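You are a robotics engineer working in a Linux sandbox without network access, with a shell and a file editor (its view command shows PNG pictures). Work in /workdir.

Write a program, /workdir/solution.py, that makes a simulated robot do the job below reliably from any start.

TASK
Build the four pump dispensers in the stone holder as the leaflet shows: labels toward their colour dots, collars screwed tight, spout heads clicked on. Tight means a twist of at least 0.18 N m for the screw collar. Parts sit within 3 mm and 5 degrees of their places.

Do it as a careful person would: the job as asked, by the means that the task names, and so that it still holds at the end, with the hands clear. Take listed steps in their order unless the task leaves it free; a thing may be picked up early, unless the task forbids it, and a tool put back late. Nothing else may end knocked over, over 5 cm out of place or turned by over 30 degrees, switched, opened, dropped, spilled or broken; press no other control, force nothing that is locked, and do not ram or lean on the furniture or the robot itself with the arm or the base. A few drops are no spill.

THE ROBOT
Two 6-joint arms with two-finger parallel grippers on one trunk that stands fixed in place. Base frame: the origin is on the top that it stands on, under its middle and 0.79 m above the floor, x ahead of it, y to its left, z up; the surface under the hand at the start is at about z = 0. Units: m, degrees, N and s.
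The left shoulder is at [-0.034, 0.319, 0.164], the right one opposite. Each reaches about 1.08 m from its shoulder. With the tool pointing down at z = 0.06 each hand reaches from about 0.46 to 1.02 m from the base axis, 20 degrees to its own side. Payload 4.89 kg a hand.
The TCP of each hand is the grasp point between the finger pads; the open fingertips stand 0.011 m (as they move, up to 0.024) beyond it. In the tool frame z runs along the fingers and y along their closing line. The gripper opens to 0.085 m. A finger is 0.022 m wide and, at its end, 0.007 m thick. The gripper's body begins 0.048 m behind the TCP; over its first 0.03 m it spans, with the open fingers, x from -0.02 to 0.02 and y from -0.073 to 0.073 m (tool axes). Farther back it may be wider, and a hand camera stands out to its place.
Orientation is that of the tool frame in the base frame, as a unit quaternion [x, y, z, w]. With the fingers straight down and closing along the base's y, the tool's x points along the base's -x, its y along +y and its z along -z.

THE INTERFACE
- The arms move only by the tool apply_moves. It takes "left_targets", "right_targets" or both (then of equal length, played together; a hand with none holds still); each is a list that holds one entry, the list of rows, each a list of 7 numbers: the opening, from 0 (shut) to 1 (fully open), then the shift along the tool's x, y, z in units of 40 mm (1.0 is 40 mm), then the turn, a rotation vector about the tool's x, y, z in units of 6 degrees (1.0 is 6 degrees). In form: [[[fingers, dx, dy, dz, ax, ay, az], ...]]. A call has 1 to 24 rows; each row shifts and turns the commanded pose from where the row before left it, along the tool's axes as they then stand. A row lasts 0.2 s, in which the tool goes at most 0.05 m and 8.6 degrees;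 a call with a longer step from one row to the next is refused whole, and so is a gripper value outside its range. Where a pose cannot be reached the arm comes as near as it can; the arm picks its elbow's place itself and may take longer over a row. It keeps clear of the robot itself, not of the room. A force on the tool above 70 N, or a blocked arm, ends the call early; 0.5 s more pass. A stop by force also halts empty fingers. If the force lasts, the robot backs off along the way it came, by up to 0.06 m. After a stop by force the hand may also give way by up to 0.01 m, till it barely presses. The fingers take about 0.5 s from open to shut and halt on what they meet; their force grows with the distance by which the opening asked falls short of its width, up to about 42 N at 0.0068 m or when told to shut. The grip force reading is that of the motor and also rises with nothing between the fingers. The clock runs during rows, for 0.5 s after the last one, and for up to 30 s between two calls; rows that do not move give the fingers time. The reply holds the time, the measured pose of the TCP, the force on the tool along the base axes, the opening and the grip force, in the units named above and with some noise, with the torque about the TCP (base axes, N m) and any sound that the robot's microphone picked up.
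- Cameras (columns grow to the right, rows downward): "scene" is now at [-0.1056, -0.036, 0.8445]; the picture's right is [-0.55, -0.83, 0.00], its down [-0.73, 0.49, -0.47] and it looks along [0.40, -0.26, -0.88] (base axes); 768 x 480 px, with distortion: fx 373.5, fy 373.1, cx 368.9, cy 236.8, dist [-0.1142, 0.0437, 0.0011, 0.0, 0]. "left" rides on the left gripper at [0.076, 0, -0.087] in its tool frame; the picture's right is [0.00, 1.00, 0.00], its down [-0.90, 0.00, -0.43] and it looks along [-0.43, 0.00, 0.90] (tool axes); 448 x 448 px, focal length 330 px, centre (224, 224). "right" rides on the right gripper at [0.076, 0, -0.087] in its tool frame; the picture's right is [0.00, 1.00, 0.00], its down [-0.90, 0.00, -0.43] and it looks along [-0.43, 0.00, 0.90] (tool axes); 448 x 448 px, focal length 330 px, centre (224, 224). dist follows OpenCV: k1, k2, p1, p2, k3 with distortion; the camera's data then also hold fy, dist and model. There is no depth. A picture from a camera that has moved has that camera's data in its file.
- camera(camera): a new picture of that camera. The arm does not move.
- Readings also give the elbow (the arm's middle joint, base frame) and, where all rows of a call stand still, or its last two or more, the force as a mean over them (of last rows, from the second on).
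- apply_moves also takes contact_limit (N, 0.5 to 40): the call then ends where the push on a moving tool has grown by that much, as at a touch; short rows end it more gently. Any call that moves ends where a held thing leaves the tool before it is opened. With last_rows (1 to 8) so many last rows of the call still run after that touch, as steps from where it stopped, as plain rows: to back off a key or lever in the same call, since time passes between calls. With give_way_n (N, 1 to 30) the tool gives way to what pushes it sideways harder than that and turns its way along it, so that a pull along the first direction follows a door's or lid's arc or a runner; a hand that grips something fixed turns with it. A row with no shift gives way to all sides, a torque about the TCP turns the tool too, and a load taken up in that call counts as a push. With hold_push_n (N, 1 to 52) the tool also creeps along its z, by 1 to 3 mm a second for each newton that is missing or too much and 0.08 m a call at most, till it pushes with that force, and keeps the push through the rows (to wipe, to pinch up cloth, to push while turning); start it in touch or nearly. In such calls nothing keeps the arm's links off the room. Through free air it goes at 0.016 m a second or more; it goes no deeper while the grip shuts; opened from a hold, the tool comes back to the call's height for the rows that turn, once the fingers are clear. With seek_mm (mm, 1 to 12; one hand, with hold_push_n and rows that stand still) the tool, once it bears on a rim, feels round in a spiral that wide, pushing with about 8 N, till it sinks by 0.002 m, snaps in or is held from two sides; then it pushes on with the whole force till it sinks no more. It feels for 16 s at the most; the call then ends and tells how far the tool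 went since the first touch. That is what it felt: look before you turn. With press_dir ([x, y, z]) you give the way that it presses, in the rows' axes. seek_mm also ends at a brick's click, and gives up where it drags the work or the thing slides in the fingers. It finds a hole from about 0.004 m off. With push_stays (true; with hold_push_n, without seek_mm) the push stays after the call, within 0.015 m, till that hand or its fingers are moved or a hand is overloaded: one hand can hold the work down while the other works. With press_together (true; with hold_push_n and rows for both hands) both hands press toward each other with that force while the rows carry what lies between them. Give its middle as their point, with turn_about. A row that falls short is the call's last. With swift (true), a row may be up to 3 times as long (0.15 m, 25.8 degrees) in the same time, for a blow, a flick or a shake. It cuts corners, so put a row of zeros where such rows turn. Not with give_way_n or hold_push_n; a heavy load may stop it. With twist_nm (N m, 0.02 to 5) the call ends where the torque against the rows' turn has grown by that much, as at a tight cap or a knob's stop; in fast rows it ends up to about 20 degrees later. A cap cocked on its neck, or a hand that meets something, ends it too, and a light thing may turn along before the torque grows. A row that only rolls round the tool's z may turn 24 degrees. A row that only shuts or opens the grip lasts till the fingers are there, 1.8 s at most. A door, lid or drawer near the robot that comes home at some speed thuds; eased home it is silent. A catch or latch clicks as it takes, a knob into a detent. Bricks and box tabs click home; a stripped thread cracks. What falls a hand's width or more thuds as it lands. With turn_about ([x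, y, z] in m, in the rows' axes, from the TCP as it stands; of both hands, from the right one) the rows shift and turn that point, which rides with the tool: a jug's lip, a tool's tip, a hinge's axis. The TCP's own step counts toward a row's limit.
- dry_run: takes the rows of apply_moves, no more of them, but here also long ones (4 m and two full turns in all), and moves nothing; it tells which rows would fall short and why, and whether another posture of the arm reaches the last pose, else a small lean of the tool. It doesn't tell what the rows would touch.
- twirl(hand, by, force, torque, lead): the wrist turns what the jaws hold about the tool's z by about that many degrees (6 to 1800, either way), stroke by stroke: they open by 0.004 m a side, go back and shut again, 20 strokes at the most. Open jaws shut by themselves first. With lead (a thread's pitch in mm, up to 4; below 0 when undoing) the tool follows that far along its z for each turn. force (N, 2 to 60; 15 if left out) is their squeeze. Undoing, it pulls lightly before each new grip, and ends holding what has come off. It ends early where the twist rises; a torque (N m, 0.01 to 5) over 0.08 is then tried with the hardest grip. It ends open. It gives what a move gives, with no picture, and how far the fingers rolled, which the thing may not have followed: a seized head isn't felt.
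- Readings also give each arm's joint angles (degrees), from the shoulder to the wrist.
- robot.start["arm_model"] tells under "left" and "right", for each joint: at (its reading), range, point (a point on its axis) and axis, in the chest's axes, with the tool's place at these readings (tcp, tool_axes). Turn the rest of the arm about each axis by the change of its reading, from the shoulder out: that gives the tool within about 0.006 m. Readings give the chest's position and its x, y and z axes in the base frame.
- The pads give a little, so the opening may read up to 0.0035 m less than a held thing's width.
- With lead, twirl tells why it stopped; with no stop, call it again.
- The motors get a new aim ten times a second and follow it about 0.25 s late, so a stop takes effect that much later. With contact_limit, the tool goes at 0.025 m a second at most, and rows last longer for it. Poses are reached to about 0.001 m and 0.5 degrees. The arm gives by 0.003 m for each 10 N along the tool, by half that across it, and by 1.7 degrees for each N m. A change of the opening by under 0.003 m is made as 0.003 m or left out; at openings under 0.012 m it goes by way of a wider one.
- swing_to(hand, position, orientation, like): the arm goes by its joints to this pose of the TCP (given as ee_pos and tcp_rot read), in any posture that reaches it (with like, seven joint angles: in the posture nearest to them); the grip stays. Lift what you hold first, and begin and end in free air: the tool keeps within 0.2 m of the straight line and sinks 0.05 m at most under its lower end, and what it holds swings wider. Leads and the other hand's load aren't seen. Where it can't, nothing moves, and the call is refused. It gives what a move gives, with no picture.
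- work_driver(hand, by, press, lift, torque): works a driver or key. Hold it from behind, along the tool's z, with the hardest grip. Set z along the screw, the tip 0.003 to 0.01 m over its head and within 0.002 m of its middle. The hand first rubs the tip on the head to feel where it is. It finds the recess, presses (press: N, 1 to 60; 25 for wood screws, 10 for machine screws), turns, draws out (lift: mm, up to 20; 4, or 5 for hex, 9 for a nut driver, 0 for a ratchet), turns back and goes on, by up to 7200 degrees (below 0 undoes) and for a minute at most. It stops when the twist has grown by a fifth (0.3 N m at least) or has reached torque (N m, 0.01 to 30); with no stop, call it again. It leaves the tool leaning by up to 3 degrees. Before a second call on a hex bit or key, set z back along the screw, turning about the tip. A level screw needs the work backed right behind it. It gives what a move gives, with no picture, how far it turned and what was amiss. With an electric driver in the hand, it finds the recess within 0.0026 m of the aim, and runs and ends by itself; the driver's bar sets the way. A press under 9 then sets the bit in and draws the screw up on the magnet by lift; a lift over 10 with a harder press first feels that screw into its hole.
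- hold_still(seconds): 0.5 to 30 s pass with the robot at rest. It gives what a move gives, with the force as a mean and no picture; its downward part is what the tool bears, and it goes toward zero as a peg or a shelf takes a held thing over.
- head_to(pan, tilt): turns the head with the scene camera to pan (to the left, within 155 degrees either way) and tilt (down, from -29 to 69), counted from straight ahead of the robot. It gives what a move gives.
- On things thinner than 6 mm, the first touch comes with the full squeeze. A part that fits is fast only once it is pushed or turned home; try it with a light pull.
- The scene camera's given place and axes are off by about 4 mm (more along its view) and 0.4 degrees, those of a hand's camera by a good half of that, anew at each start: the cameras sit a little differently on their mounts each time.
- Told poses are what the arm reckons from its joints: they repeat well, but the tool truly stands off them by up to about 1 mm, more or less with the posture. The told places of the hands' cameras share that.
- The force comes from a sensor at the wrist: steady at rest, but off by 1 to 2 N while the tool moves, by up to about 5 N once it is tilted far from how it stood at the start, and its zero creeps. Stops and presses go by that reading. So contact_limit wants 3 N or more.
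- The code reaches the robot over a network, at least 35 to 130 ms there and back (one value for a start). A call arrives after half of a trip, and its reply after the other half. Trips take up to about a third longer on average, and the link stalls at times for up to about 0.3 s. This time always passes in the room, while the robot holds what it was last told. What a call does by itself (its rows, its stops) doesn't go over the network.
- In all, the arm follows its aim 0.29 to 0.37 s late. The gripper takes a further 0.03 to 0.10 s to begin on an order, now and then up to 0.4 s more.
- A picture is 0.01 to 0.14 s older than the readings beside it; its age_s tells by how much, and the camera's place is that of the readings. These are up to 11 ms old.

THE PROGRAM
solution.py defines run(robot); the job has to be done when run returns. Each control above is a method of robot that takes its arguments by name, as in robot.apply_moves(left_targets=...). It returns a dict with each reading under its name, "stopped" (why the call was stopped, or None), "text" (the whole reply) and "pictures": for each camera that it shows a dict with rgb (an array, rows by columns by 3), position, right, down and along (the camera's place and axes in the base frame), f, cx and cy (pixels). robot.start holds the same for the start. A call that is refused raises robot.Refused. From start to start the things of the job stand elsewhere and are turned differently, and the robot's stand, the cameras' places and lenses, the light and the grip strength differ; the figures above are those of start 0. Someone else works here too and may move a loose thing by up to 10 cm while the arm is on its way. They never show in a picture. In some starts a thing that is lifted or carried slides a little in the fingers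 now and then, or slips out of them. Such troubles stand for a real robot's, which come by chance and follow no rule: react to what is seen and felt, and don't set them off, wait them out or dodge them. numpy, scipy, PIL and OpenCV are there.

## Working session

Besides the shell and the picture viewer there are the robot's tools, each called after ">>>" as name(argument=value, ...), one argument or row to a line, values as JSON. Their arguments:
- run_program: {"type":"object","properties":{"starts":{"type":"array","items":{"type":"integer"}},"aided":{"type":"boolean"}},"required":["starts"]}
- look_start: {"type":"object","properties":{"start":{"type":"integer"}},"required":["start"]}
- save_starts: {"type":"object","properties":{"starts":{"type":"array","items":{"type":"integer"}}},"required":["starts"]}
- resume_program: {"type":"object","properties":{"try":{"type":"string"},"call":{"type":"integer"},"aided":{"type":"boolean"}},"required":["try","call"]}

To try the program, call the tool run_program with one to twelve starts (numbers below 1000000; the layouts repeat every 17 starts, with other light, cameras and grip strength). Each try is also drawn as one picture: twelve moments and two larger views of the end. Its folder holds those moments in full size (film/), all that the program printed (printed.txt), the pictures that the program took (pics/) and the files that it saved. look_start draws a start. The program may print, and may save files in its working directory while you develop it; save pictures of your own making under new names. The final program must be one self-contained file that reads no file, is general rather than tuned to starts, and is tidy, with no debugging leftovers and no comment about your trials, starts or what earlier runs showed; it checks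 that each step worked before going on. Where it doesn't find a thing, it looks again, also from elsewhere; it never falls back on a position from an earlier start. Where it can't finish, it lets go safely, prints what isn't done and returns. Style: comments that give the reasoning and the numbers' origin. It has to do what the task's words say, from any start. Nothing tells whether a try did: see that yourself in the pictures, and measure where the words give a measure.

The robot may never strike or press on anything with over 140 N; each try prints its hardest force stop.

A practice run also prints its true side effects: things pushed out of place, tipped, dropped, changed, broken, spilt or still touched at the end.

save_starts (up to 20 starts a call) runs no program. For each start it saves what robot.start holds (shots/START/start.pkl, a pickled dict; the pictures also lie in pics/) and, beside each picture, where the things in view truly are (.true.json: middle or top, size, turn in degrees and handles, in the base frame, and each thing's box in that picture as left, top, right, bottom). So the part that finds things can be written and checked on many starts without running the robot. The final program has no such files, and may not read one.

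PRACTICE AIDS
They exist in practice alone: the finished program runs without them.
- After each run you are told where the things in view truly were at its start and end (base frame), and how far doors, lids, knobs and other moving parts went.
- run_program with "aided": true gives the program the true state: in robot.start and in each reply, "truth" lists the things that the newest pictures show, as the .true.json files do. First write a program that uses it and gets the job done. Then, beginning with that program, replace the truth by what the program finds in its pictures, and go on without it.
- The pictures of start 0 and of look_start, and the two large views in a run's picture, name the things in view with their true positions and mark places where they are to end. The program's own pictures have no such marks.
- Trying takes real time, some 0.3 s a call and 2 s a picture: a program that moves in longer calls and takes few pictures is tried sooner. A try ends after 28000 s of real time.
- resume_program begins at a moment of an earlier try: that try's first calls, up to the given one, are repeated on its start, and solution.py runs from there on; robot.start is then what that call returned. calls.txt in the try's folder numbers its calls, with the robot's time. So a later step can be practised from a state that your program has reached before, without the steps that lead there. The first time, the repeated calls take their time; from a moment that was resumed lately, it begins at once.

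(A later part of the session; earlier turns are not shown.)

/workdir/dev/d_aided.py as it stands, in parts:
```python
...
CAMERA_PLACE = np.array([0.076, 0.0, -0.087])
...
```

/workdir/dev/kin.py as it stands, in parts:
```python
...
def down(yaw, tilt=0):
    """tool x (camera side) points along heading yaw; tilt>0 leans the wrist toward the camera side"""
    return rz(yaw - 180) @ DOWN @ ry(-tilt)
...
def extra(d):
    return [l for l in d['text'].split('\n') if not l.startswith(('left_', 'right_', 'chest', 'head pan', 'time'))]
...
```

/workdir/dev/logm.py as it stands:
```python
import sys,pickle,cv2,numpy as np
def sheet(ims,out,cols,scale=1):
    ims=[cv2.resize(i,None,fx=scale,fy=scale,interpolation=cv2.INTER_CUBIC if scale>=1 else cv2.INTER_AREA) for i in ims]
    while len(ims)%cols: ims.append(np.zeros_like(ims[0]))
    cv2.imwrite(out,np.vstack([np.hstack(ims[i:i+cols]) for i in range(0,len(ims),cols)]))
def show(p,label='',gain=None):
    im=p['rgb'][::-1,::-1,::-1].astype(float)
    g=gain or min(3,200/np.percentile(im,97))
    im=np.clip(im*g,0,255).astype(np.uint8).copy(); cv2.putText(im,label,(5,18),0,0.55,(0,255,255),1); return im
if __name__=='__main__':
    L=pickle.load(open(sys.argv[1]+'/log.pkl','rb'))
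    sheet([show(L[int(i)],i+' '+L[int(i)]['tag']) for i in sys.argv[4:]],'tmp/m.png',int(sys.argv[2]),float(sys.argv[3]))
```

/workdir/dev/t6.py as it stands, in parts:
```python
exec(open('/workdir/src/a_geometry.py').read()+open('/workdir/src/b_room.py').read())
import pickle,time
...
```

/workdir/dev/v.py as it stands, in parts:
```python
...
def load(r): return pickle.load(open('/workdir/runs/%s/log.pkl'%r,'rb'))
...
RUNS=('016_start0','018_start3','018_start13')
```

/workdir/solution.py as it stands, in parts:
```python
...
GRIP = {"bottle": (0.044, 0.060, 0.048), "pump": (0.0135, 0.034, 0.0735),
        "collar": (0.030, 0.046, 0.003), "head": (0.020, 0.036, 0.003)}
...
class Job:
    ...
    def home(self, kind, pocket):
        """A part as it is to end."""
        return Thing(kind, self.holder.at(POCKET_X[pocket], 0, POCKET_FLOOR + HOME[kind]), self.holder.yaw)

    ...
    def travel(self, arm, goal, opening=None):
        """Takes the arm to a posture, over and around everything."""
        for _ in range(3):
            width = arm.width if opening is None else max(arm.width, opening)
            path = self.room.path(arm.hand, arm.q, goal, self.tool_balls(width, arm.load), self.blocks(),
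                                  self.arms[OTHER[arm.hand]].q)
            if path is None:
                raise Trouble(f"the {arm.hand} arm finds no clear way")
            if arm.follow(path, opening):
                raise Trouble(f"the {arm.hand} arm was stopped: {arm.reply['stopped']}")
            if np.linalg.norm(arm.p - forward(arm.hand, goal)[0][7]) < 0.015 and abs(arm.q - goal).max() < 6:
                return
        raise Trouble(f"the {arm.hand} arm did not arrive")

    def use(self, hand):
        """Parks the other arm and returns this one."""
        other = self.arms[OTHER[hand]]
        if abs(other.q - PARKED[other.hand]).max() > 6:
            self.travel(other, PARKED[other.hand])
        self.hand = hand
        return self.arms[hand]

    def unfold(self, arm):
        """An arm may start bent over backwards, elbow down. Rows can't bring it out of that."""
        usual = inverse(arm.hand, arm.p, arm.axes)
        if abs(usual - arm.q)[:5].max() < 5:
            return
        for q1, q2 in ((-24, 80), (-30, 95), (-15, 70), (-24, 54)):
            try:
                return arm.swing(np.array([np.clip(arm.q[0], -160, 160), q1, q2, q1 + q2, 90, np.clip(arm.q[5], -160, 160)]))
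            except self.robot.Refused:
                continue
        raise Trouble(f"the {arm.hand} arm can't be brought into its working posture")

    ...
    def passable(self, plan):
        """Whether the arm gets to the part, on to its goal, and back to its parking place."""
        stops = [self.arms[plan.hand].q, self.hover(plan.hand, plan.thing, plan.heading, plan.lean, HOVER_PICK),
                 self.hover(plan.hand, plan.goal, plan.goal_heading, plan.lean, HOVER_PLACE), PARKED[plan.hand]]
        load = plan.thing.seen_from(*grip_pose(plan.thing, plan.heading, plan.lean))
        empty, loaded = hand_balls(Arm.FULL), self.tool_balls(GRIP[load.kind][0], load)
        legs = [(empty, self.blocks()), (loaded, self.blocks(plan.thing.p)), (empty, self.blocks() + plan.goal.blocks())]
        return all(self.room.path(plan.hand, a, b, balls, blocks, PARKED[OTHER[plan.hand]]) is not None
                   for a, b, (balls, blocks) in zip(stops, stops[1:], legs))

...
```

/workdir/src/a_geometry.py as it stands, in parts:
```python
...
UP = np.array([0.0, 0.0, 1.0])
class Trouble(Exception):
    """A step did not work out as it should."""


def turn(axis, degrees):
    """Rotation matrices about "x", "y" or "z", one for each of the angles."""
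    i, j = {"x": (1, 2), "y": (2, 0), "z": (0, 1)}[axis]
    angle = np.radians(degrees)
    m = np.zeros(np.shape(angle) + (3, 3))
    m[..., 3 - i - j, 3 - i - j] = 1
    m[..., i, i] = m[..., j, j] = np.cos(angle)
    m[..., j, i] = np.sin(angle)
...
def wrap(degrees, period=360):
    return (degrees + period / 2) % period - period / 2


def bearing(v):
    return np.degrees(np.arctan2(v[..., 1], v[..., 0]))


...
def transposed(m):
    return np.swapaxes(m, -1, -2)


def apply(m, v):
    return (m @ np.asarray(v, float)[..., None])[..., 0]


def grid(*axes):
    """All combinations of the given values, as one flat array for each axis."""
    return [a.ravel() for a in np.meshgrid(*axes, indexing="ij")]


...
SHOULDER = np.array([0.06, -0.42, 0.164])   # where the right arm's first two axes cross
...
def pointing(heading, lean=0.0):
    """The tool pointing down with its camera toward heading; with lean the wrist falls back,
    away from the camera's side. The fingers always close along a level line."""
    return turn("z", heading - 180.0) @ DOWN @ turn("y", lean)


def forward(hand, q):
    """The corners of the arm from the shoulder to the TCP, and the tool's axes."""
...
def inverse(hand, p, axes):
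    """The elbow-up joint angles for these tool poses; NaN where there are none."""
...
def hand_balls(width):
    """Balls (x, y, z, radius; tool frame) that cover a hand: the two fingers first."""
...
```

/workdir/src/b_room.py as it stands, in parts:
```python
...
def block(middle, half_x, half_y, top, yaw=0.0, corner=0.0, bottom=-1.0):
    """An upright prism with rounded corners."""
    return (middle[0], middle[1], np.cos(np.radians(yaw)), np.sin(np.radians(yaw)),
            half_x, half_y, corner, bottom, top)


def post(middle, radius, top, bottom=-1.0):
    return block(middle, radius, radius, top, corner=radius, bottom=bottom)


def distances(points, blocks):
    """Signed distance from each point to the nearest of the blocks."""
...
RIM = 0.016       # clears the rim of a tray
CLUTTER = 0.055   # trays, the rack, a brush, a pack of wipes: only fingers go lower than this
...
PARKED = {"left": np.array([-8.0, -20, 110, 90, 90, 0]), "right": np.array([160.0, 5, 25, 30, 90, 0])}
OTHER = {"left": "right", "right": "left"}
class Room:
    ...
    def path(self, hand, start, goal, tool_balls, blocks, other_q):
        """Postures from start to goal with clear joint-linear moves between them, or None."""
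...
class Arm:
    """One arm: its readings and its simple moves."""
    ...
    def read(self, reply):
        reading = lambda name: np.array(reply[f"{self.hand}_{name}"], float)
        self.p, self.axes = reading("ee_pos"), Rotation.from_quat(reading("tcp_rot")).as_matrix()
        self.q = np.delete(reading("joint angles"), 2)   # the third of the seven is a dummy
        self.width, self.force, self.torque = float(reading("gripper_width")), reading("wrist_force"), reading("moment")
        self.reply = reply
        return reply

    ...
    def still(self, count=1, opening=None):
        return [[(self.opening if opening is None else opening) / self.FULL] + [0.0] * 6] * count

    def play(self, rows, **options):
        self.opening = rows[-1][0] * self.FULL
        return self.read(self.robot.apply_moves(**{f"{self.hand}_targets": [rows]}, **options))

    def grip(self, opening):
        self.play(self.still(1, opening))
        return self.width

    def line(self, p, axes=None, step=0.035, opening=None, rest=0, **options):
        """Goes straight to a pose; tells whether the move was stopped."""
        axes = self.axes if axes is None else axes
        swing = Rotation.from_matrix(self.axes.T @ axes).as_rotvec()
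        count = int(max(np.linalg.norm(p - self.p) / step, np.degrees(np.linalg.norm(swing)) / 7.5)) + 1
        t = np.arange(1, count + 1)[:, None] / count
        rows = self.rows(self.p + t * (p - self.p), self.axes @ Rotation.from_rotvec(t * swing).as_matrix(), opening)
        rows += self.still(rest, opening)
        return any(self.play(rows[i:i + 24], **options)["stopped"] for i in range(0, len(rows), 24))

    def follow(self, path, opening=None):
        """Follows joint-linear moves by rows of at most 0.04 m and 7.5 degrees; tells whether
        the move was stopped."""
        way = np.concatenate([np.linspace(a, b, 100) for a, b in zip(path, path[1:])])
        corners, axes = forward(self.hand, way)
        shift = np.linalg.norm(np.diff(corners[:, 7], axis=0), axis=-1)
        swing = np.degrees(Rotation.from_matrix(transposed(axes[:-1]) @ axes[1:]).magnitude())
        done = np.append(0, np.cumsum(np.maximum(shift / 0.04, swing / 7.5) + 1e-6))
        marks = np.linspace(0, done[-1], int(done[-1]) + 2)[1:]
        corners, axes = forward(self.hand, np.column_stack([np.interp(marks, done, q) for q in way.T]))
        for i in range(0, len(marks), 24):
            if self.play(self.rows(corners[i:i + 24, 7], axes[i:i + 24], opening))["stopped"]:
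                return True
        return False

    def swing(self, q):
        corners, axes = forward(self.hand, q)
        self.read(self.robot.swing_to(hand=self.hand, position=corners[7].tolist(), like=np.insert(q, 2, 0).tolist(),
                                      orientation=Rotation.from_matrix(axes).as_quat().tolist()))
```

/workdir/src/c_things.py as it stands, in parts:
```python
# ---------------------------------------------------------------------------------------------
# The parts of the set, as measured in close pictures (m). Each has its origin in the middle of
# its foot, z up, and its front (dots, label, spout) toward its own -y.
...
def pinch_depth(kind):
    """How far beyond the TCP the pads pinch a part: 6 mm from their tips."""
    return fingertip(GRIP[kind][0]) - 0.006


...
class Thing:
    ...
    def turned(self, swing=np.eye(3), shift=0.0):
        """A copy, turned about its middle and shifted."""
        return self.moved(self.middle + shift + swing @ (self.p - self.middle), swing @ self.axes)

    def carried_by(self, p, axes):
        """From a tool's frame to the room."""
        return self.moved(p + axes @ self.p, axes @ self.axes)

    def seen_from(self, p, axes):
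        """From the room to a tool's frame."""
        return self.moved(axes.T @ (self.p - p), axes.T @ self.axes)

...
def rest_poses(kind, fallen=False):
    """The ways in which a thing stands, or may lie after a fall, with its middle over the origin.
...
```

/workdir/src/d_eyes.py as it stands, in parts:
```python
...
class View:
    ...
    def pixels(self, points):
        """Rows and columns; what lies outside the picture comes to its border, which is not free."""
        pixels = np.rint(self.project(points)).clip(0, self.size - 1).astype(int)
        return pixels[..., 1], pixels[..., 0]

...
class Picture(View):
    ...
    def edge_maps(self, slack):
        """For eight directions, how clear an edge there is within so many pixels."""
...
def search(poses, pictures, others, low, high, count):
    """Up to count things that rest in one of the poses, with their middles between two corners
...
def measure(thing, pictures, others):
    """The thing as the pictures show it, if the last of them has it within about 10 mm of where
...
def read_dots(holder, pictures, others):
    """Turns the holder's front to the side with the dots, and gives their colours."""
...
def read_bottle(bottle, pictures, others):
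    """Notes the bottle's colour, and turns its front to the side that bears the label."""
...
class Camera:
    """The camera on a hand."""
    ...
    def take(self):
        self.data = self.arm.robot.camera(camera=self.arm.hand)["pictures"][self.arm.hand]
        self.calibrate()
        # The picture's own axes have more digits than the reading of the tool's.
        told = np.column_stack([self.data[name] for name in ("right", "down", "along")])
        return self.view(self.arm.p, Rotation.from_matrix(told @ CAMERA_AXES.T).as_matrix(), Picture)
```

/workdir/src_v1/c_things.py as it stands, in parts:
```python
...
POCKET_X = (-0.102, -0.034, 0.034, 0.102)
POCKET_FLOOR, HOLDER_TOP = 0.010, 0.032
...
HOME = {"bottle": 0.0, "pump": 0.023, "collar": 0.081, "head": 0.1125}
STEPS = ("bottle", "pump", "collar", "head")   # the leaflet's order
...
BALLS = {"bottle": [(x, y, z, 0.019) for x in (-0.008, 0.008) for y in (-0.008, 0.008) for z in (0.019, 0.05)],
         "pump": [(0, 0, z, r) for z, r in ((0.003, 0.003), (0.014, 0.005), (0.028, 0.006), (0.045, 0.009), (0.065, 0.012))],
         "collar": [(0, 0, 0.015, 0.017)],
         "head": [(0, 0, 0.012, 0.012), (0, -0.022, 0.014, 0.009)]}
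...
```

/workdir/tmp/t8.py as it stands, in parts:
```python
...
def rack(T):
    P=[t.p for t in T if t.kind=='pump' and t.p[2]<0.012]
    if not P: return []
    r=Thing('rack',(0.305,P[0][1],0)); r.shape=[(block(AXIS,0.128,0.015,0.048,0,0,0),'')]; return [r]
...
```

```bash
cd /workdir; export OMP_NUM_THREADS=1 OPENBLAS_NUM_THREADS=1; cat > tmp/z.py <<'E'
import sys; sys.path.insert(0,'dev')
from v import *
np.set_printoptions(precision=2)
for r in RUNS:
    L=load(r)
    for h in ('left','right'):
        R=[];P=[];X=[]
        for d in L:
            if d['hand']!=h: continue
            A=Rotation.from_matrix(np.array([d['right'],d['down'],d['along']]).T@CAMERA_AXES.T).as_matrix()
            R.append(Rotation.from_matrix(A@d['axes'].T).as_rotvec(degrees=True)); P.append((d['position']-d['tcp']-A@CAMERA_PLACE)*1e3); X.append(np.hstack([A,np.eye(3)]))
        X=np.vstack(X); x=np.linalg.lstsq(X,np.concatenate(P),rcond=None)[0]; xr=np.linalg.lstsq(X,np.concatenate(R),rcond=None)[0]
        print(r,h,len(R),np.median(R,0),np.std(R,0),np.median(P,0),np.std(P,0),'|',x,np.std(X@x-np.concatenate(P)),xr,np.std(X@xr-np.concatenate(R)))
L=load(RUNS[0])
for d in L[6:40]:
    A=Rotation.from_matrix(np.array([d['right'],d['down'],d['along']]).T@CAMERA_AXES.T).as_matrix()
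    print(d['hand'],d['tag'],(d['position']-d['tcp']-A@CAMERA_PLACE)*1e3,Rotation.from_matrix(A@d['axes'].T).as_rotvec(degrees=True),d['age_s'],d['tcp'])
E
python3 tmp/z.py
```

```text
016_start0 left 63 [ 0.1  -0.01 -0.01] [0.06 0.05 0.05] [0.56 0.47 0.19] [0.21 0.24 0.19] | [-0.25 -0.03 -0.65  0.5   0.59 -0.47] 0.16535158119986845 [ 0.01  0.01 -0.1   0.1  -0.02 -0.11] 0.05396314189993642
016_start0 right 52 [ 0.1   0.   -0.01] [0.05 0.07 0.05] [0.59 0.49 0.71] [0.18 0.24 0.19] | [-0.26  0.01 -0.04  0.39  0.54  0.77] 0.1799979185390782 [-0.02  0.   -0.03  0.08 -0.   -0.03] 0.05552011991565631
018_start3 left 84 [0.08 0.07 0.02] [0.06 0.05 0.05] [0.57 0.33 0.14] [0.18 0.24 0.19] | [-0.28  0.04  0.05  0.37  0.47  0.2 ] 0.17415301068394898 [ 0.    0.   -0.07  0.08  0.06 -0.05] 0.05465727635514283
018_start3 right 31 [0.06 0.08 0.02] [0.07 0.06 0.05] [0.59 0.47 0.69] [0.17 0.23 0.15] | [-0.2  -0.06  0.01  0.42  0.56  0.69] 0.17249987823526194 [ 0.01 -0.   -0.05  0.07  0.08 -0.02] 0.06138415561903147
018_start13 left 65 [ 0.01 -0.04 -0.03] [0.06 0.06 0.05] [ 0.11 -0.9   0.35] [0.26 0.2  0.2 ] | [-0.29 -0.08 -0.23  0.13 -0.71  0.12] 0.17661403374855447 [-0.    0.02  0.04  0.01 -0.04 -0.  ] 0.054933373048227103
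018_start13 right 49 [-0.01 -0.03 -0.05] [0.07 0.06 0.04] [ 0.43 -0.7   0.88] [0.16 0.2  0.21] | [-0.24  0.05 -0.17  0.21 -0.79  0.74] 0.17052513977023653 [-0.01 -0.03  0.02 -0.01  0.   -0.03] 0.059152453024791815
left look_at [ 0.43 -0.03 -0.13] [ 0.31 -0.2   0.05] 0.046 [ 0.28 -0.25  0.17]
left look_at [ 0.41  0.55 -0.03] [ 0.13  0.05 -0.03] 0.031 [ 0.36 -0.26  0.17]
left pick [0.96 0.46 0.34] [-0.03 -0.03  0.03] 0.028 [0.35 0.07 0.2 ]
left pick [0.97 0.42 0.25] [ 0.06 -0.04 -0.09] 0.029 [0.35 0.07 0.14]
left pick [0.77 0.56 0.54] [ 0.09  0.05 -0.05] 0.047 [0.35 0.07 0.08]
left place [0.51 0.82 0.33] [ 0.01 -0.03 -0.02] 0.053 [ 0.31 -0.17  0.23]
left place [0.62 0.73 0.28] [ 0.11 -0.01 -0.03] 0.04 [ 0.3  -0.21  0.11]
left place [0.63 0.67 0.47] [ 0.13 -0.03  0.02] 0.05 [ 0.3  -0.21  0.23]
left pick [0.52 0.55 0.33] [0.13 0.01 0.01] 0.028 [0.43 0.07 0.2 ]
left pick [0.37 0.56 0.22] [0.14 0.02 0.06] 0.029 [0.43 0.07 0.14]
left pick [ 0.25  0.27 -0.1 ] [ 0.08 -0.07 -0.06] 0.027 [0.43 0.07 0.08]
left place [0.56 0.62 0.31] [ 0.08 -0.06 -0.02] 0.043 [ 0.4  -0.23  0.23]
left place [0.73 0.6  0.24] [ 0.13 -0.11 -0.08] 0.053 [ 0.37 -0.22  0.11]
left place [0.86 0.35 0.1 ] [ 0.2  -0.04  0.01] 0.026 [ 0.37 -0.22  0.23]
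left pick [ 0.56  0.24 -0.1 ] [ 0.11 -0.01  0.01] 0.052 [ 0.32 -0.01  0.2 ]
left pick [0.4  0.17 0.3 ] [ 0.11 -0.02  0.01] 0.033 [ 0.32 -0.01  0.14]
left pick [0.24 0.34 0.06] [ 0.09 -0.    0.01] 0.031 [ 0.32 -0.01  0.08]
left place [0.79 0.53 0.27] [-0.   -0.08 -0.06] 0.038 [ 0.47 -0.24  0.23]
left place [0.58 0.57 0.23] [0.15 0.01 0.  ] 0.049 [ 0.43 -0.24  0.11]
left place [0.7  0.56 0.1 ] [ 0.17  0.03 -0.04] 0.052 [ 0.43 -0.23  0.23]
left pick [ 0.18  0.33 -0.12] [0.18 0.05 0.  ] 0.047 [ 0.43 -0.01  0.2 ]
left pick [0.39 0.31 0.41] [ 0.06 -0.03 -0.13] 0.048 [ 0.43 -0.    0.14]
left pick [0.66 0.5  0.02] [ 0.15 -0.06  0.03] 0.036 [ 0.43 -0.01  0.08]
left place [0.86 0.63 0.13] [ 0.03  0.02 -0.1 ] 0.039 [ 0.27 -0.2   0.23]
left place [0.94 0.47 0.41] [ 0.08 -0.06  0.02] 0.026 [ 0.24 -0.19  0.11]
left place [0.77 0.78 0.18] [ 0.12 -0.01  0.02] 0.046 [ 0.24 -0.19  0.23]
right pick [0.44 0.2  0.71] [-0.07  0.   -0.03] 0.045 [ 0.34 -0.49  0.22]
right pick [0.93 0.3  0.89] [ 0.04 -0.03 -0.05] 0.046 [ 0.34 -0.49  0.15]
right pick [0.52 0.43 0.5 ] [ 0.19 -0.03 -0.03] 0.028 [ 0.34 -0.49  0.11]
right place [0.74 0.83 0.72] [ 0.08  0.09 -0.02] 0.029 [ 0.47 -0.22  0.26]
right place [0.7  0.75 1.12] [ 0.11  0.01 -0.05] 0.035 [ 0.44 -0.24  0.21]
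right place [0.53 0.45 0.94] [ 0.1  -0.01 -0.03] 0.04 [ 0.44 -0.23  0.26]
right pick [0.17 0.21 0.86] [ 0.03 -0.09  0.03] 0.043 [ 0.4  -0.49  0.23]
right pick [0.75 0.24 0.58] [ 0.14  0.01 -0.05] 0.024 [ 0.4  -0.49  0.15]
```

```bash
cd /workdir; cat > src/e_job.py <<'E'


# ---------------------------------------------------------------------------------------------
# What stands where, and which hand can take it where.
# ---------------------------------------------------------------------------------------------
HOVER_LOOSE, HOVER_FITTED = 0.128, 0.160   # heights for a carried part: over the rack, over the heads
LEANS = np.array([0.0, 15, 25, 35, 45])
# A quarter turn of a part on the bench takes the tool from one of these leans to the other.
# They leave the camera and the wrist equally far, about 0.025 m, over the bench.
TURNING_LEANS = (50.0, -40.0)


def pad_reach(axes, direction):
    """How far the pads, 22 mm wide, stand out in a direction from where they pinch."""
    return 0.006 * (axes[..., 2] @ direction) + 0.011 * abs(axes[..., 0] @ direction)


def grips(thing):
    """The headings and leans at which a part may be taken, and what each costs."""
    if thing.lying:   # across its axis; a pump has to be turned upright in the air
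        sides, leans = grid([0.0, 180], [-25.0, -15, 0, 15, 25, 35] if thing.kind == "pump" else [0.0, 15])
    elif thing.kind in ROUND:
        sides, leans = grid(np.arange(0.0, 360, 10), LEANS)
    elif thing.kind == "bottle":   # by two opposite sides
        sides, leans = grid(np.arange(0.0, 360, 90), LEANS[:3])
    else:   # across its spout, or nearly so
        sides, leans = grid(np.add.outer([90.0, 270], [-12, 0, 12] if thing.upright else [0]).ravel(), LEANS[:3])
    headings = thing.direction + sides
    costs = 0.6 * abs(wrap(sides, 90)) * (thing.kind == "head")
    for barred in thing.barred:
        costs = costs + 60 * (abs(wrap(headings - barred, 180)) < 35)
    return headings, leans, costs


def grip_pose(thing, heading, lean):
    """The tool's pose on a part that rests."""
    axes, low = pointing(heading, lean), GRIP[thing.kind][2]
    if thing.lying:   # the spout of a head lies level: the pads stay short of it
        low = -0.010 if thing.kind == "head" else 0.035 if thing.kind == "bottle" else low
        pinch = thing.p + np.multiply.outer(low + pad_reach(axes, -thing.axes[:, 2]), thing.axes[:, 2])
        pinch[..., 2] = np.maximum(pinch[..., 2], thing.floor + 0.003 + pad_reach(axes, -UP))
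    else:
        pinch = thing.middle + np.multiply.outer(thing.floor - thing.middle[2] + low + pad_reach(axes, -UP), UP)
    return pinch - pinch_depth(thing.kind) * axes[..., 2], axes


def holding(load, goal):
    """The tool's pose that puts its load where the goal is."""
    axes = goal.axes @ load.axes.T
    return goal.p - axes @ load.p, axes


def heading_of(axes):
    return bearing(np.cross(UP, axes[..., 1]))


def hover_rise(thing):
    """How far a part has to be lifted from its place before it can travel."""
    return max((HOVER_LOOSE if thing.pocket is None else HOVER_FITTED) - thing.floor, 0.03)


def hover(hand, thing, p, axes):
    return inverse(hand, p + hover_rise(thing) * UP, axes)


def tool_balls(width, load=None):
    balls = [(*load.at(x, y, z), r) for x, y, z, r in BALLS[load.kind]] if load else []
    return np.vstack([hand_balls(width)] + balls)


def needs_turning(thing):
    """A pump goes into its bottle straight from where it lies; other parts are stood up first."""
    return not thing.upright and thing.kind != "pump"


class Plan:
    """Which hand takes which part with which grip, and where it puts it."""

    def __init__(self, cost, hand, thing, heading, lean, goal):
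        self.cost, self.hand, self.thing, self.heading, self.lean, self.goal = cost, hand, thing, heading, lean, goal
        self.load = thing.seen_from(*grip_pose(thing, heading, lean))


class Bench:
    def __init__(self, robot):
        self.robot = robot
        self.arms = {hand: Arm(robot, hand) for hand in OTHER}
        self.room = Room(robot.start["pictures"]["scene"]["position"])
        self.hand = "left"                    # the one that is out; the other one is parked
        self.holder, self.rack, self.dots = None, None, None
        self.strip = None                     # from y to y: between rack and bottles nothing foreign lies
        self.loose = []                       # parts that are still to be fitted
        self.built = [{} for _ in POCKET_X]   # the parts in each pocket, by kind

    def things(self, but=None):
        fitted = [part for parts in self.built for part in parts.values()]
        return [t for t in self.loose + fitted + [self.holder, self.rack] if t not in (None, but)]

    def blocks(self, but=None):
        """All that is known to be in the way, but for a part and what it goes onto."""
        spared = lambda t: t is but or (but is not None and but.pocket is not None and t.pocket == but.pocket)
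        return [b for thing in self.things() if not spared(thing) for b in thing.blocks()]

    def home(self, kind, pocket):
        """A part as it is to end."""
        part = Thing(kind, self.holder.at(POCKET_X[pocket], 0, POCKET_FLOOR + HOME[kind]), self.holder.yaw)
        part.pocket, part.faced = pocket, True
        return part

    def goals(self, kind, pocket):
        """The ways in which a part may go home: a round one turned at will."""
        home = self.home(kind, pocket)
        return [home.turned(turn("z", yaw)) for yaw in range(0, 360 if kind in ROUND else 1, 10)]

    def column_costs(self, hand, thing, p, axes, opening, level=CLUTTER):
        """What it costs to go straight down to each of these poses on a part; infinite where it
        can't be done."""
        rise = hover_rise(thing) * np.array([0, 0.1, 0.25, 0.5, 0.75, 1])
        q = inverse(hand, p[:, None] + rise[:, None] * UP, axes[:, None])
        balls, other, blocks = hand_balls(opening), PARKED[OTHER[hand]], self.blocks(thing)
        if level < CLUTTER:
            blocks += [block((0, y + side), 2, 1, CLUTTER) for y, side in zip(self.strip, (-1, 1))]
        leeway = self.room.leeway(hand, q[:, 0], balls, blocks, other, level)
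        ok = leeway > 0
        leeway[ok] = np.minimum(self.room.leeway(hand, q[ok], balls, blocks, other, level).min(-1),
                                self.room.leeway(hand, q[ok, -1], balls, blocks, other) + 0.004)
        # Room for the fingers counts most, then an upright tool, then joints far from their ends.
        lean = np.degrees(np.arccos(np.clip(-axes[:, 2, 2], -1, 1)))
        strain = np.maximum(abs(q[..., 5]).max(-1) - 140, 0) + np.maximum(30 - q[..., 2].min(-1), 0)
        cost = 2500 * np.maximum(0.008 - leeway, 0) + 0.4 * lean + 0.2 * strain + 0.02 * abs(q[:, 0, 5])
        return np.where(leeway > 0, cost, np.inf)

    def plans(self, hand, thing, goals):
        """For each grip that this hand can get on the part, the best of the goals: these are the
        part in one place, turned in several ways."""
        width, opening, _ = GRIP[thing.kind]
        headings, leans, costs = grips(thing)
        costs = costs + self.column_costs(hand, thing, *grip_pose(thing, headings, leans), opening)
        usable = [i for i in np.argsort(costs) if np.isfinite(costs[i])]
        if thing.kind in ROUND and not thing.lying:   # one heading is as good as another for what follows
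            usable = {leans[i]: i for i in usable[::-1]}.values()
        plans = []
        for i in usable:
            plan = Plan(costs[i], hand, thing, headings[i], leans[i], None)
            p, axes = (np.array(values) for values in zip(*(holding(plan.load, goal) for goal in goals)))
            there = self.column_costs(hand, goals[0], p, axes, width + 0.010)
            for lean in TURNING_LEANS * needs_turning(thing):
                low = pointing(heading_of(axes), lean)
                pinch = goals[0].middle + (goals[0].floor + 0.015 - goals[0].middle[2]) * UP
                there = there + self.column_costs(hand, goals[0], pinch - 0.018 * low[..., 2], low, opening, RIM)
            plan.cost, plan.goal = plan.cost + there.min(), goals[there.argmin()]
            plans += [plan] * int(np.isfinite(plan.cost))
        return plans

    def passable(self, plan):
        """Whether the arm gets to the part, on to its goal, and back to its parking place."""
        hand, thing, empty = plan.hand, plan.thing, hand_balls(Arm.FULL)
        stops = [self.arms[hand].q, hover(hand, thing, *holding(plan.load, thing)),
                 hover(hand, plan.goal, *holding(plan.load, plan.goal)), PARKED[hand]]
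        legs = [(empty, self.blocks()), (tool_balls(GRIP[thing.kind][0], plan.load), self.blocks(thing)),
                (empty, self.blocks(thing) + plan.goal.blocks())]
        return all(self.room.path(hand, a, b, balls, blocks, PARKED[OTHER[hand]]) is not None
                   for a, b, (balls, blocks) in zip(stops, stops[1:], legs))

    def choose(self, options):
        """The best plan for any of these pairs of a part and its goals, or None. Changing hands
        costs extra."""
        plans = [plan for thing, goals in options for hand in self.arms for plan in self.plans(hand, thing, goals)]
        plans.sort(key=lambda plan: plan.cost + 8 * (plan.hand != self.hand))
        for hand in sorted(self.arms, key=lambda hand: not plans or hand != plans[0].hand):
            for plan in [plan for plan in plans if plan.hand == hand][:8]:
                if self.passable(plan):
                    return plan
        return None


# ---------------------------------------------------------------------------------------------
# Getting about and looking.
# ---------------------------------------------------------------------------------------------
# Where the things of the job can be: from the robot's foot to the leaflet, within the hands' reach.
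BENCH_LOW, BENCH_HIGH = np.array([0.07, -0.75]), np.array([0.475, 0.33])


class Scout(Bench):
    def __init__(self, robot):
        super().__init__(robot)
        self.cameras = {hand: Camera(arm) for hand, arm in self.arms.items()}

    def travel(self, arm, goal, opening=None):
        """Takes the arm to a posture, over and around everything."""
        for _ in range(3):
            balls = tool_balls(max(arm.width, opening or 0), arm.load)
            path = self.room.path(arm.hand, arm.q, goal, balls, self.blocks(), self.arms[OTHER[arm.hand]].q)
            if path is None:
                raise Trouble(f"the {arm.hand} arm finds no clear way")
            arm.follow(path, opening)
            if np.linalg.norm(arm.p - forward(arm.hand, goal)[0][7]) < 0.015 and abs(arm.q - goal).max() < 6:
                return
        raise Trouble(f"the {arm.hand} arm did not arrive")

    def park(self, hand):
        if abs(self.arms[hand].q - PARKED[hand]).max() > 6:
            self.travel(self.arms[hand], PARKED[hand])

    def use(self, hand):
        """Parks the other arm and returns this one."""
        self.park(OTHER[hand])
        self.hand = hand
        return self.arms[hand]

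    def unfold(self, arm):
        """An arm may start bent over backwards, elbow down. Rows can't bring it out of that."""
        if abs(inverse(arm.hand, arm.p, arm.axes) - arm.q)[:5].max() < 5:
            return
        base, roll = np.clip(arm.q[[0, 5]], -160, 160)
        for shoulder, elbow in ((-24, 80), (-30, 95), (-15, 70), (-24, 54)):
            try:
                return arm.swing(np.array([base, shoulder, elbow, shoulder + elbow, 90, roll]))
            except self.robot.Refused:
                continue
        raise Trouble(f"the {arm.hand} arm can't be brought into its working posture")

    def look_at(self, target, distance, heading=None, pitch=10, hands=("left", "right")):
        """A picture of the target by the first of the hands that has a free sight of it, or None.
        The camera stands off the target toward heading, by pitch degrees, or as nearly so as it can."""
        target = np.array(target, float)
        headings, pitches = grid(np.arange(0.0, 360, 15), pitch + np.array([-10.0, 0, 10, 20]))
        axes = pointing(headings, 14 - pitches)   # 14 degrees off the tool's z is clear of the fingers
        eyes = target + distance * apply(turn("z", headings) @ turn("y", pitches), UP)
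        sight = target + np.linspace(0.05 / distance, 1, 25)[:, None, None] * (eyes - target)
        hidden = distances(sight, self.blocks() + [post(SHOULDER, 0.07, 0.23)]).min(0) < 0.005
        wish = 4 * abs(pitches - pitch) + (0 if heading is None else 3 * abs(wrap(headings - heading)))
        for hand in hands:
            q = inverse(hand, eyes - axes @ CAMERA_PLACE, axes)
            free = self.room.leeway(hand, q, hand_balls(Arm.FULL), self.blocks(), PARKED[OTHER[hand]]) > 0.003
            cost = np.where(free & ~hidden, wish + abs(q - self.arms[hand].q) @ [1, 1, 1, 0.5, 0.5, 0.2], np.inf)
            if np.isfinite(cost).any():
                try:
                    self.travel(self.use(hand), q[cost.argmin()], Arm.FULL)
                except Trouble:
                    continue
                return self.cameras[hand].take()
        return None

    def look_around(self, views):
        return [picture for picture in (self.look_at(*view) for view in views) if picture]

    def sweep(self, again):
        """Pictures of the whole bench; when again, from other places."""
        random = self.room.random
        if not again:
            return self.look_around([((0.28, y, 0), 0.42, 180, 15) for y in np.linspace(0.17, -0.53, 5)])
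        return self.look_around([((random.uniform(0.2, 0.36), y, 0), 0.33, random.uniform(0, 360), 10, hands)
                                 for hands, ys in ((["left"], np.linspace(0.2, -0.45, 5)), (["right"], [-0.5, -0.63])) for y in ys])

    def lacking(self, kind):
        """How many parts of this kind are neither fitted nor found."""
        return sum(kind not in parts for parts in self.built) - sum(t.kind == kind for t in self.loose)

    def collect(self, kind, pictures, fallen, low=BENCH_LOW, high=BENCH_HIGH):
        """Adds the lacking parts that these pictures show."""
        if self.lacking(kind) and pictures:
            poses = rest_poses(kind) + (rest_poses(kind, fallen=True) if fallen else [])
            found = search(poses, pictures, self.things(), np.maximum(low, BENCH_LOW), np.minimum(high, BENCH_HIGH), self.lacking(kind))
            self.loose += found
            for bottle in (t for t in found if kind == "bottle" and t.upright):
                read_bottle(bottle, pictures, self.things(bottle))

    def survey(self):
        """Finds the holder, the rack and the parts; big things first, as they hide the small ones."""
        for again in (False, True, True):
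            pictures = self.sweep(again)
            if self.dots is None:
                self.holder = next(iter(search(rest_poses("holder"), pictures, [], BENCH_LOW, BENCH_HIGH, 1)), None)
            for kind in STEPS:
                self.collect(kind, pictures, False)
                if kind == "pump":
                    self.find_rack()
            if self.dots is None and self.holder:
                self.inspect_holder()
            if self.dots is not None and not any(map(self.lacking, STEPS)):
                break
        if self.dots is None:
            raise Trouble("the holder is not to be found")
        across = [t.p[1] for t in self.things() if t.kind in ("bottle", "pump", "holder")]
        self.strip = min(across), max(across) + 0.02

    def find_rack(self):
        """The rack is a bar, 0.25 m long, in which the pumps hang in a row."""
        pumps = np.array([t.p for t in self.loose if t.kind == "pump"])
        if len(pumps) > 1:
            along = np.linalg.svd(pumps - pumps.mean(0))[2][0]
            self.rack = Thing("rack", pumps.mean(0) * [1, 1, 0], bearing(along))
            self.rack.shape = [(block(AXIS, 0.227 - np.ptp(pumps @ along) / 2, 0.015, 0.048, 0, 0, 0), "")]

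    def inspect_holder(self):
        """Measures the holder from near by, and reads its dots."""
        pictures = self.look_around([(self.holder.at(x, 0, HOLDER_TOP), 0.24) for x in (-0.05, 0.05)])
        seen = pictures and measure(self.holder, pictures, self.things(self.holder))
        if seen:
            self.dots, self.holder = read_dots(seen, pictures, self.things(self.holder)), seen

    def check_holder(self):
        """Looks whether the holder is still where it was; if not, all that it holds went with it."""
        old, others = self.holder, self.loose + [self.rack] * (self.rack is not None)
        for heading in (180, 90):
            pictures = self.look_around([(old.p, 0.36, heading)])
            if not pictures or measure(old, pictures, self.things(old)):
                return
            for new in search(rest_poses("holder"), pictures, others, old.p[:2] - 0.12, old.p[:2] + 0.12, 1):
                self.holder = new.turned(turn("z", 180 * (abs(wrap(new.yaw - old.yaw)) > 90)))
                for parts in self.built:
                    for kind, part in parts.items():
                        parts[kind] = part.seen_from(old.p, old.axes).carried_by(self.holder.p, self.holder.axes)
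                return

    def find(self, kind, place):
        """Looks for a part that is no longer at a place: around there from two sides, then everywhere."""
        place, wanted = np.append(place[:2], 0), self.lacking(kind) - 1
        for heading, reach in ((None, 0.13), (self.room.random.uniform(0, 360), 0.18)):
            if self.lacking(kind) > wanted:
                pictures = self.look_around([(place, 2.4 * reach, heading)])
                self.collect(kind, pictures, True, place[:2] - reach, place[:2] + reach)
        if self.lacking(kind) > wanted:
            self.collect(kind, self.sweep(True), True)

    def face(self, bottle):
        """Looks at a bottle from corner to corner till its label is found."""
        pictures = []
        for corner in (45, 225, 135, 315):
            pictures += self.look_around([(bottle.middle, 0.26, bottle.yaw + corner, 35)])
            seen = pictures and measure(bottle, pictures, self.things(bottle))
            if not seen:
                break
            bottle.p, bottle.axes = seen.p, seen.axes
            read_bottle(bottle, pictures, self.things(bottle))
            if bottle.faced:
                return
        self.loose.remove(bottle)
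        raise Missing(bottle, "a bottle's label is not to be seen")

    def free_spots(self):
        """Places in the strip where a picture shows the bench or a tray's floor plain and bare;
        those farthest from everything first."""
        middle = 0.6 * self.strip[1] + 0.4 * self.strip[0]
        picture = self.look_at((0.28, middle, 0), 0.40, 180)
        if picture is None:
            return []
        x, y = grid(np.arange(0.16, 0.42, 0.015), np.arange(*self.strip, 0.015))
        spots = np.column_stack([x, y, np.full(len(x), TRAY / 2)])
        at = picture.pixels(spots[:, None] + np.column_stack(grid(*[np.linspace(-0.03, 0.03, 21)] * 2, [0])))
        edgy = np.where(picture.free[at], picture.edge_maps(1).max(0)[at] > 0.5, 1).mean(1)
        room = distances(spots, self.blocks())
        chosen = []
        for i in np.argsort(edgy - np.minimum(room, 0.1)):
            if edgy[i] < 0.05 and room[i] > 0.045 and all(np.linalg.norm(spots[i] - s) > 0.035 for s in chosen):
                chosen.append(spots[i])
        return chosen
E
python3 - <<'E'
def sub(path, a, b):
    s=open(path).read(); assert s.count(a)==1, (path,a); open(path,'w').write(s.replace(a,b))
A='/workdir/src/a_geometry.py'
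sub(A,'''    """A step did not work out as it should."""
''','''    """A step did not work out as it should."""


class Missing(Trouble):
    """A part is no longer where it was thought to be."""

    def __init__(self, thing, text):
        super().__init__(text)
        self.thing = thing
''')
B='/workdir/src/b_room.py'
s=open(B).read()
i=s.index('    def grip(self, opening):'); j=s.index('    def swing(self, q):')
s=s[:i]+'''    def grip(self, opening):
        self.play(self.still(1, opening))
        return self.width

    def stopped(self):
        """Whether the last move was cut short; if the load has left the fingers, says so instead."""
        if self.load and self.width < GRIP[self.load.kind][0] - 0.005:
            lost, self.load = self.load.carried_by(self.p, self.axes), None
            raise Missing(lost, f"a {lost.kind} slipped out of the fingers")
        return bool(self.reply["stopped"])

    def rows_to(self, p, axes, step, opening=None):
        swing = Rotation.from_matrix(self.axes.T @ axes).as_rotvec()
        count = int(max(np.linalg.norm(p - self.p) / step, np.degrees(np.linalg.norm(swing)) / 7.5)) + 1
        t = np.arange(1, count + 1)[:, None] / count
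        return self.rows(self.p + t * (p - self.p), self.axes @ Rotation.from_rotvec(t * swing).as_matrix(), opening)

    def move(self, rows):
        """Plays rows through free air, where nothing should stop them."""
        self.play(rows)
        if self.stopped():
            raise Trouble(f"the {self.hand} arm was stopped: {self.reply['stopped']}")

    def line(self, p, axes=None, step=0.035, opening=None):
        """Goes straight to a pose; the last row lets the arm, which lags, come to rest."""
        rows = self.rows_to(p, self.axes if axes is None else axes, step, opening) + self.still(1, opening)
        for i in range(0, len(rows), 24):
            self.move(rows[i:i + 24])

    def settle(self, p, axes, opening=None):
        """Goes to a pose and takes out what error is left."""
        for _ in range(2):
            self.line(p, axes, opening=opening)
            if np.linalg.norm(self.p - p) < 0.0004:
                break
        if np.linalg.norm(self.p - p) > 0.003:
            raise Trouble(f"the {self.hand} arm does not get where it should")

    def feel(self, p, axes, force):
        """Goes slowly toward a pose, 0.12 m off at most; tells whether it met this force on the way."""
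        self.play(self.rows_to(p, axes, 0.005)[:24], contact_limit=force)
        return self.stopped()

    def follow(self, path, opening=None):
        """Follows joint-linear moves by rows of at most 0.04 m and 7.5 degrees."""
        way = np.concatenate([np.linspace(a, b, 100) for a, b in zip(path, path[1:])])
        corners, axes = forward(self.hand, way)
        shift = np.linalg.norm(np.diff(corners[:, 7], axis=0), axis=-1)
        swing = np.degrees(Rotation.from_matrix(transposed(axes[:-1]) @ axes[1:]).magnitude())
        done = np.append(0, np.cumsum(np.maximum(shift / 0.04, swing / 7.5) + 1e-6))
        marks = np.append(np.linspace(0, done[-1], int(done[-1]) + 2)[1:], done[-1])   # the last twice: to rest
        corners, axes = forward(self.hand, np.column_stack([np.interp(marks, done, q) for q in way.T]))
        for i in range(0, len(marks), 24):
            self.move(self.rows(corners[i:i + 24, 7], axes[i:i + 24], opening))

'''+s[j:]
open(B,'w').write(s)
E
```

```text
(no output)
```

```bash
cd /workdir; grep -n "snap" runs/018_start13/printed.txt | head -5; grep -n -i "heard" runs/018_start13/printed.txt | head -8 | cut -c1-260; tail -3 runs/018_start13/calls.txt | cut -c1-200; cat dev/mk_aided.sh; grep -rn "twirl" dev/e*.py | head; grep -n "SCREWED" runs/018_start13/printed.txt | head -12
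```

```text
451 636.2 s apply_moves
452 636.3 s camera
453 640.6 s apply_moves
cd /workdir; cat src/a_geometry.py src/b_room.py src/c_things.py dev/d_aided.py src/e_job.py src/f_steps.py > solution.py
dev/e4.py:13:        d = L.read(robot.twirl(hand='left', by=360, force=15, torque=0.25, lead=3)); say('twirl'); L.look()
125:   SCREWED 1112 bottle 0 [ 0.0001 -0.0013  0.0005] 3
126:   SCREWED 1112 pump 0 [ 0.0011 -0.0013  0.    ] 116
127:   SCREWED 1112 collar 0 [ 0.0001 -0.0013 -0.0005] 177
137:   SCREWED 1116 bottle 1 [ 0.0007 -0.0004  0.0005] 3
138:   SCREWED 1116 pump 1 [ 0.0007 -0.0014  0.    ] 114
139:   SCREWED 1116 collar 1 [-0.0003 -0.0004 -0.0005] 134
149:   SCREWED 1099 bottle 2 [ 0.0003 -0.0006  0.0005] 3
150:   SCREWED 1099 pump 2 [-0.0007 -0.0006  0.    ] 116
151:   SCREWED 1099 collar 2 [ 0.0003 -0.0006 -0.0005] 27
161:   SCREWED 1097 bottle 3 [-0.0001  0.0003  0.0005] 3
162:   SCREWED 1097 pump 3 [-0.0001  0.0013  0.    ] 74
163:   SCREWED 1097 collar 3 [-0.0001  0.0003 -0.0005] 79
```

```bash
cd /workdir; grep -rn -i "snap\|click" runs/*/printed.txt | head -8 | cut -c1-330; grep -n "push\| in t" runs/018_start13/printed.txt | tail -9 | cut -c1-400; grep -rn -i "twirl" runs/*/printed.txt | head -5 | cut -c1-600
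```

```text
runs/010_start12/printed.txt:35:push [ 0.3745 -0.2046  0.1493] f [-0.8  0.7  9. ] m [ 0.06 -0.01] ['heard: snap'] ([0.374, -0.214, 0.133], -2.0, 1) ([0.374, -0.204, 0.084], -86.0, 0) ([0.375, -0.205, 0.056], -3.0, 0)
runs/016_start0/printed.txt:199:      push t 631.8 [ 0.5 -0.7  0. ] [-0.4 -0.1 -0.4] f [-0.4  0.   9.5] m 0.01 w 0.02 g 42.3 ['heard: snap']
runs/016_start0/printed.txt:211:      push t 661.3 [ 0.5 -0.7  0.1] [-0.3  0.1  0.1] f [ 0.1  2.  10.1] m 0.02 w 0.02 g 42.1 ['heard: snap']
runs/018_start3/printed.txt:182:      push t 634.1 [ 0.8 -0.1 -0.9] [ 0.2 -0.1 -0.5] f [-0.6  2.3 10.6] m -0.01 w 0.0201 g 37.9 ['heard: snap']
37:      in t 117.2 [-0.1 -0.   0.3] [ 0.1 -0.1 -0.1] f [ 0.5 -0.2  1.6] m -0.01 w 0.0441 g 27.4 ['stopped in row 7 (left hand): the force on the tool changed by as much']
46:      in t 157.5 [1.1 0.8 0.1] [-0.  -0.3 -0.1] f [0.1 0.5 1.2] m 0.01 w 0.0131 g 27.9 ['stopped in row 16 (right hand): the force on the tool changed by as mu']
55:      in t 183.7 [ 0.3 -0.4  0.2] [ 0.5 -0.1 -0.3] f [-0.2 -0.1  0.8] m 0.01 w 0.0131 g 27.3 ['stopped in row 16 (right hand): the force on the tool changed by as mu']
65:      in t 208.2 [0.9 0.2 0.1] [ 0.2 -0.2 -0.1] f [0.  0.5 1.1] m 0.0 w 0.0131 g 27.4 ['stopped in row 16 (right hand): the force on the tool changed by as mu']
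75:      in t 231.9 [-1.6 -0.2  0.4] [ 0.  -0.1 -0.1] f [0.7 0.9 0.8] m 0.04 w 0.0127 g 28.3 ['stopped in row 16 (right hand): the force on the tool changed by as mu']
85:      in t 255.8 [0.6 0.3 9.1] [ 0. -0. -0.] f [0.2 0.6 0.6] m 0.0 w 0.0293 g 27.7 ['stopped in row 11 (right hand): the force on the tool changed by as mu']
94:      in t 278.7 [0.2 0.5 9.2] [-0.1 -0.2 -0. ] f [-0.1  0.3 -0.2] m 0.0 w 0.0304 g 27.8 ['stopped in row 10 (right hand): the force on the tool changed by as mu']
104:      in t 302.0 [-0.5 -0.2  8.9] [-0.1 -0.  -0.1] f [0.1 0.3 1.5] m 0.0 w 0.0296 g 27.2 ['stopped in row 10 (right hand): the force on the tool changed by as mu']
114:      in t 322.5 [ 0.5  0.2 13.9] [ 0.  -0.4  0. ] f [0.7 0.4 1. ] m 0.02 w 0.0304 g 27.0 ['stopped in row 9 (right hand): the force on the tool changed by as muc']
runs/008_start12/printed.txt:7:twirl t 149.1 [ 0.3744 -0.2049  0.1164] q6 -129.8 f [ 0.1 -0.3 -0.1] m [0.02 0.   0.03] w 0.0454 g 0.0 ['fingers rolled: 360.0', 'strokes: 3'] 
runs/008_start12/printed.txt:9:twirl t 178.5 [ 0.3738 -0.2051  0.1133] q6 -129.8 f [ 0.2 -0.2  0.3] m [0.03 0.02 0.02] w 0.0454 g 0.1 ['fingers rolled: 360.0', 'strokes: 3'] 
runs/008_start12/printed.txt:11:twirl t 215.7 [ 0.3745 -0.205   0.1114] q6 -7.5 f [ 0.2 -0.3 -0.1] m [0.05 0.01 0.  ] w 0.0446 g 0.0 ['fingers rolled: 263.0', 'strokes: 4', 'stopped: the twist at the wrist rose to the torque asked for'] 
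runs/017_start0/printed.txt:14:      twirl heading -30 t 402.5 [ 2.  -0.2 -1.3]  f [-0.9  0.5  0.8] m -0.01 w 0.0452 g 0.1 ['fingers rolled: 170.0', 'strokes: 2']
runs/017_start0/printed.txt:16:      twirl heading -30 t 413.5 [ 0.5  0.1 -2.7]  f [-1.   0.4  0.5] m -0.01 w 0.0444 g 0.0 ['fingers rolled: 170.0', 'strokes: 2']
```

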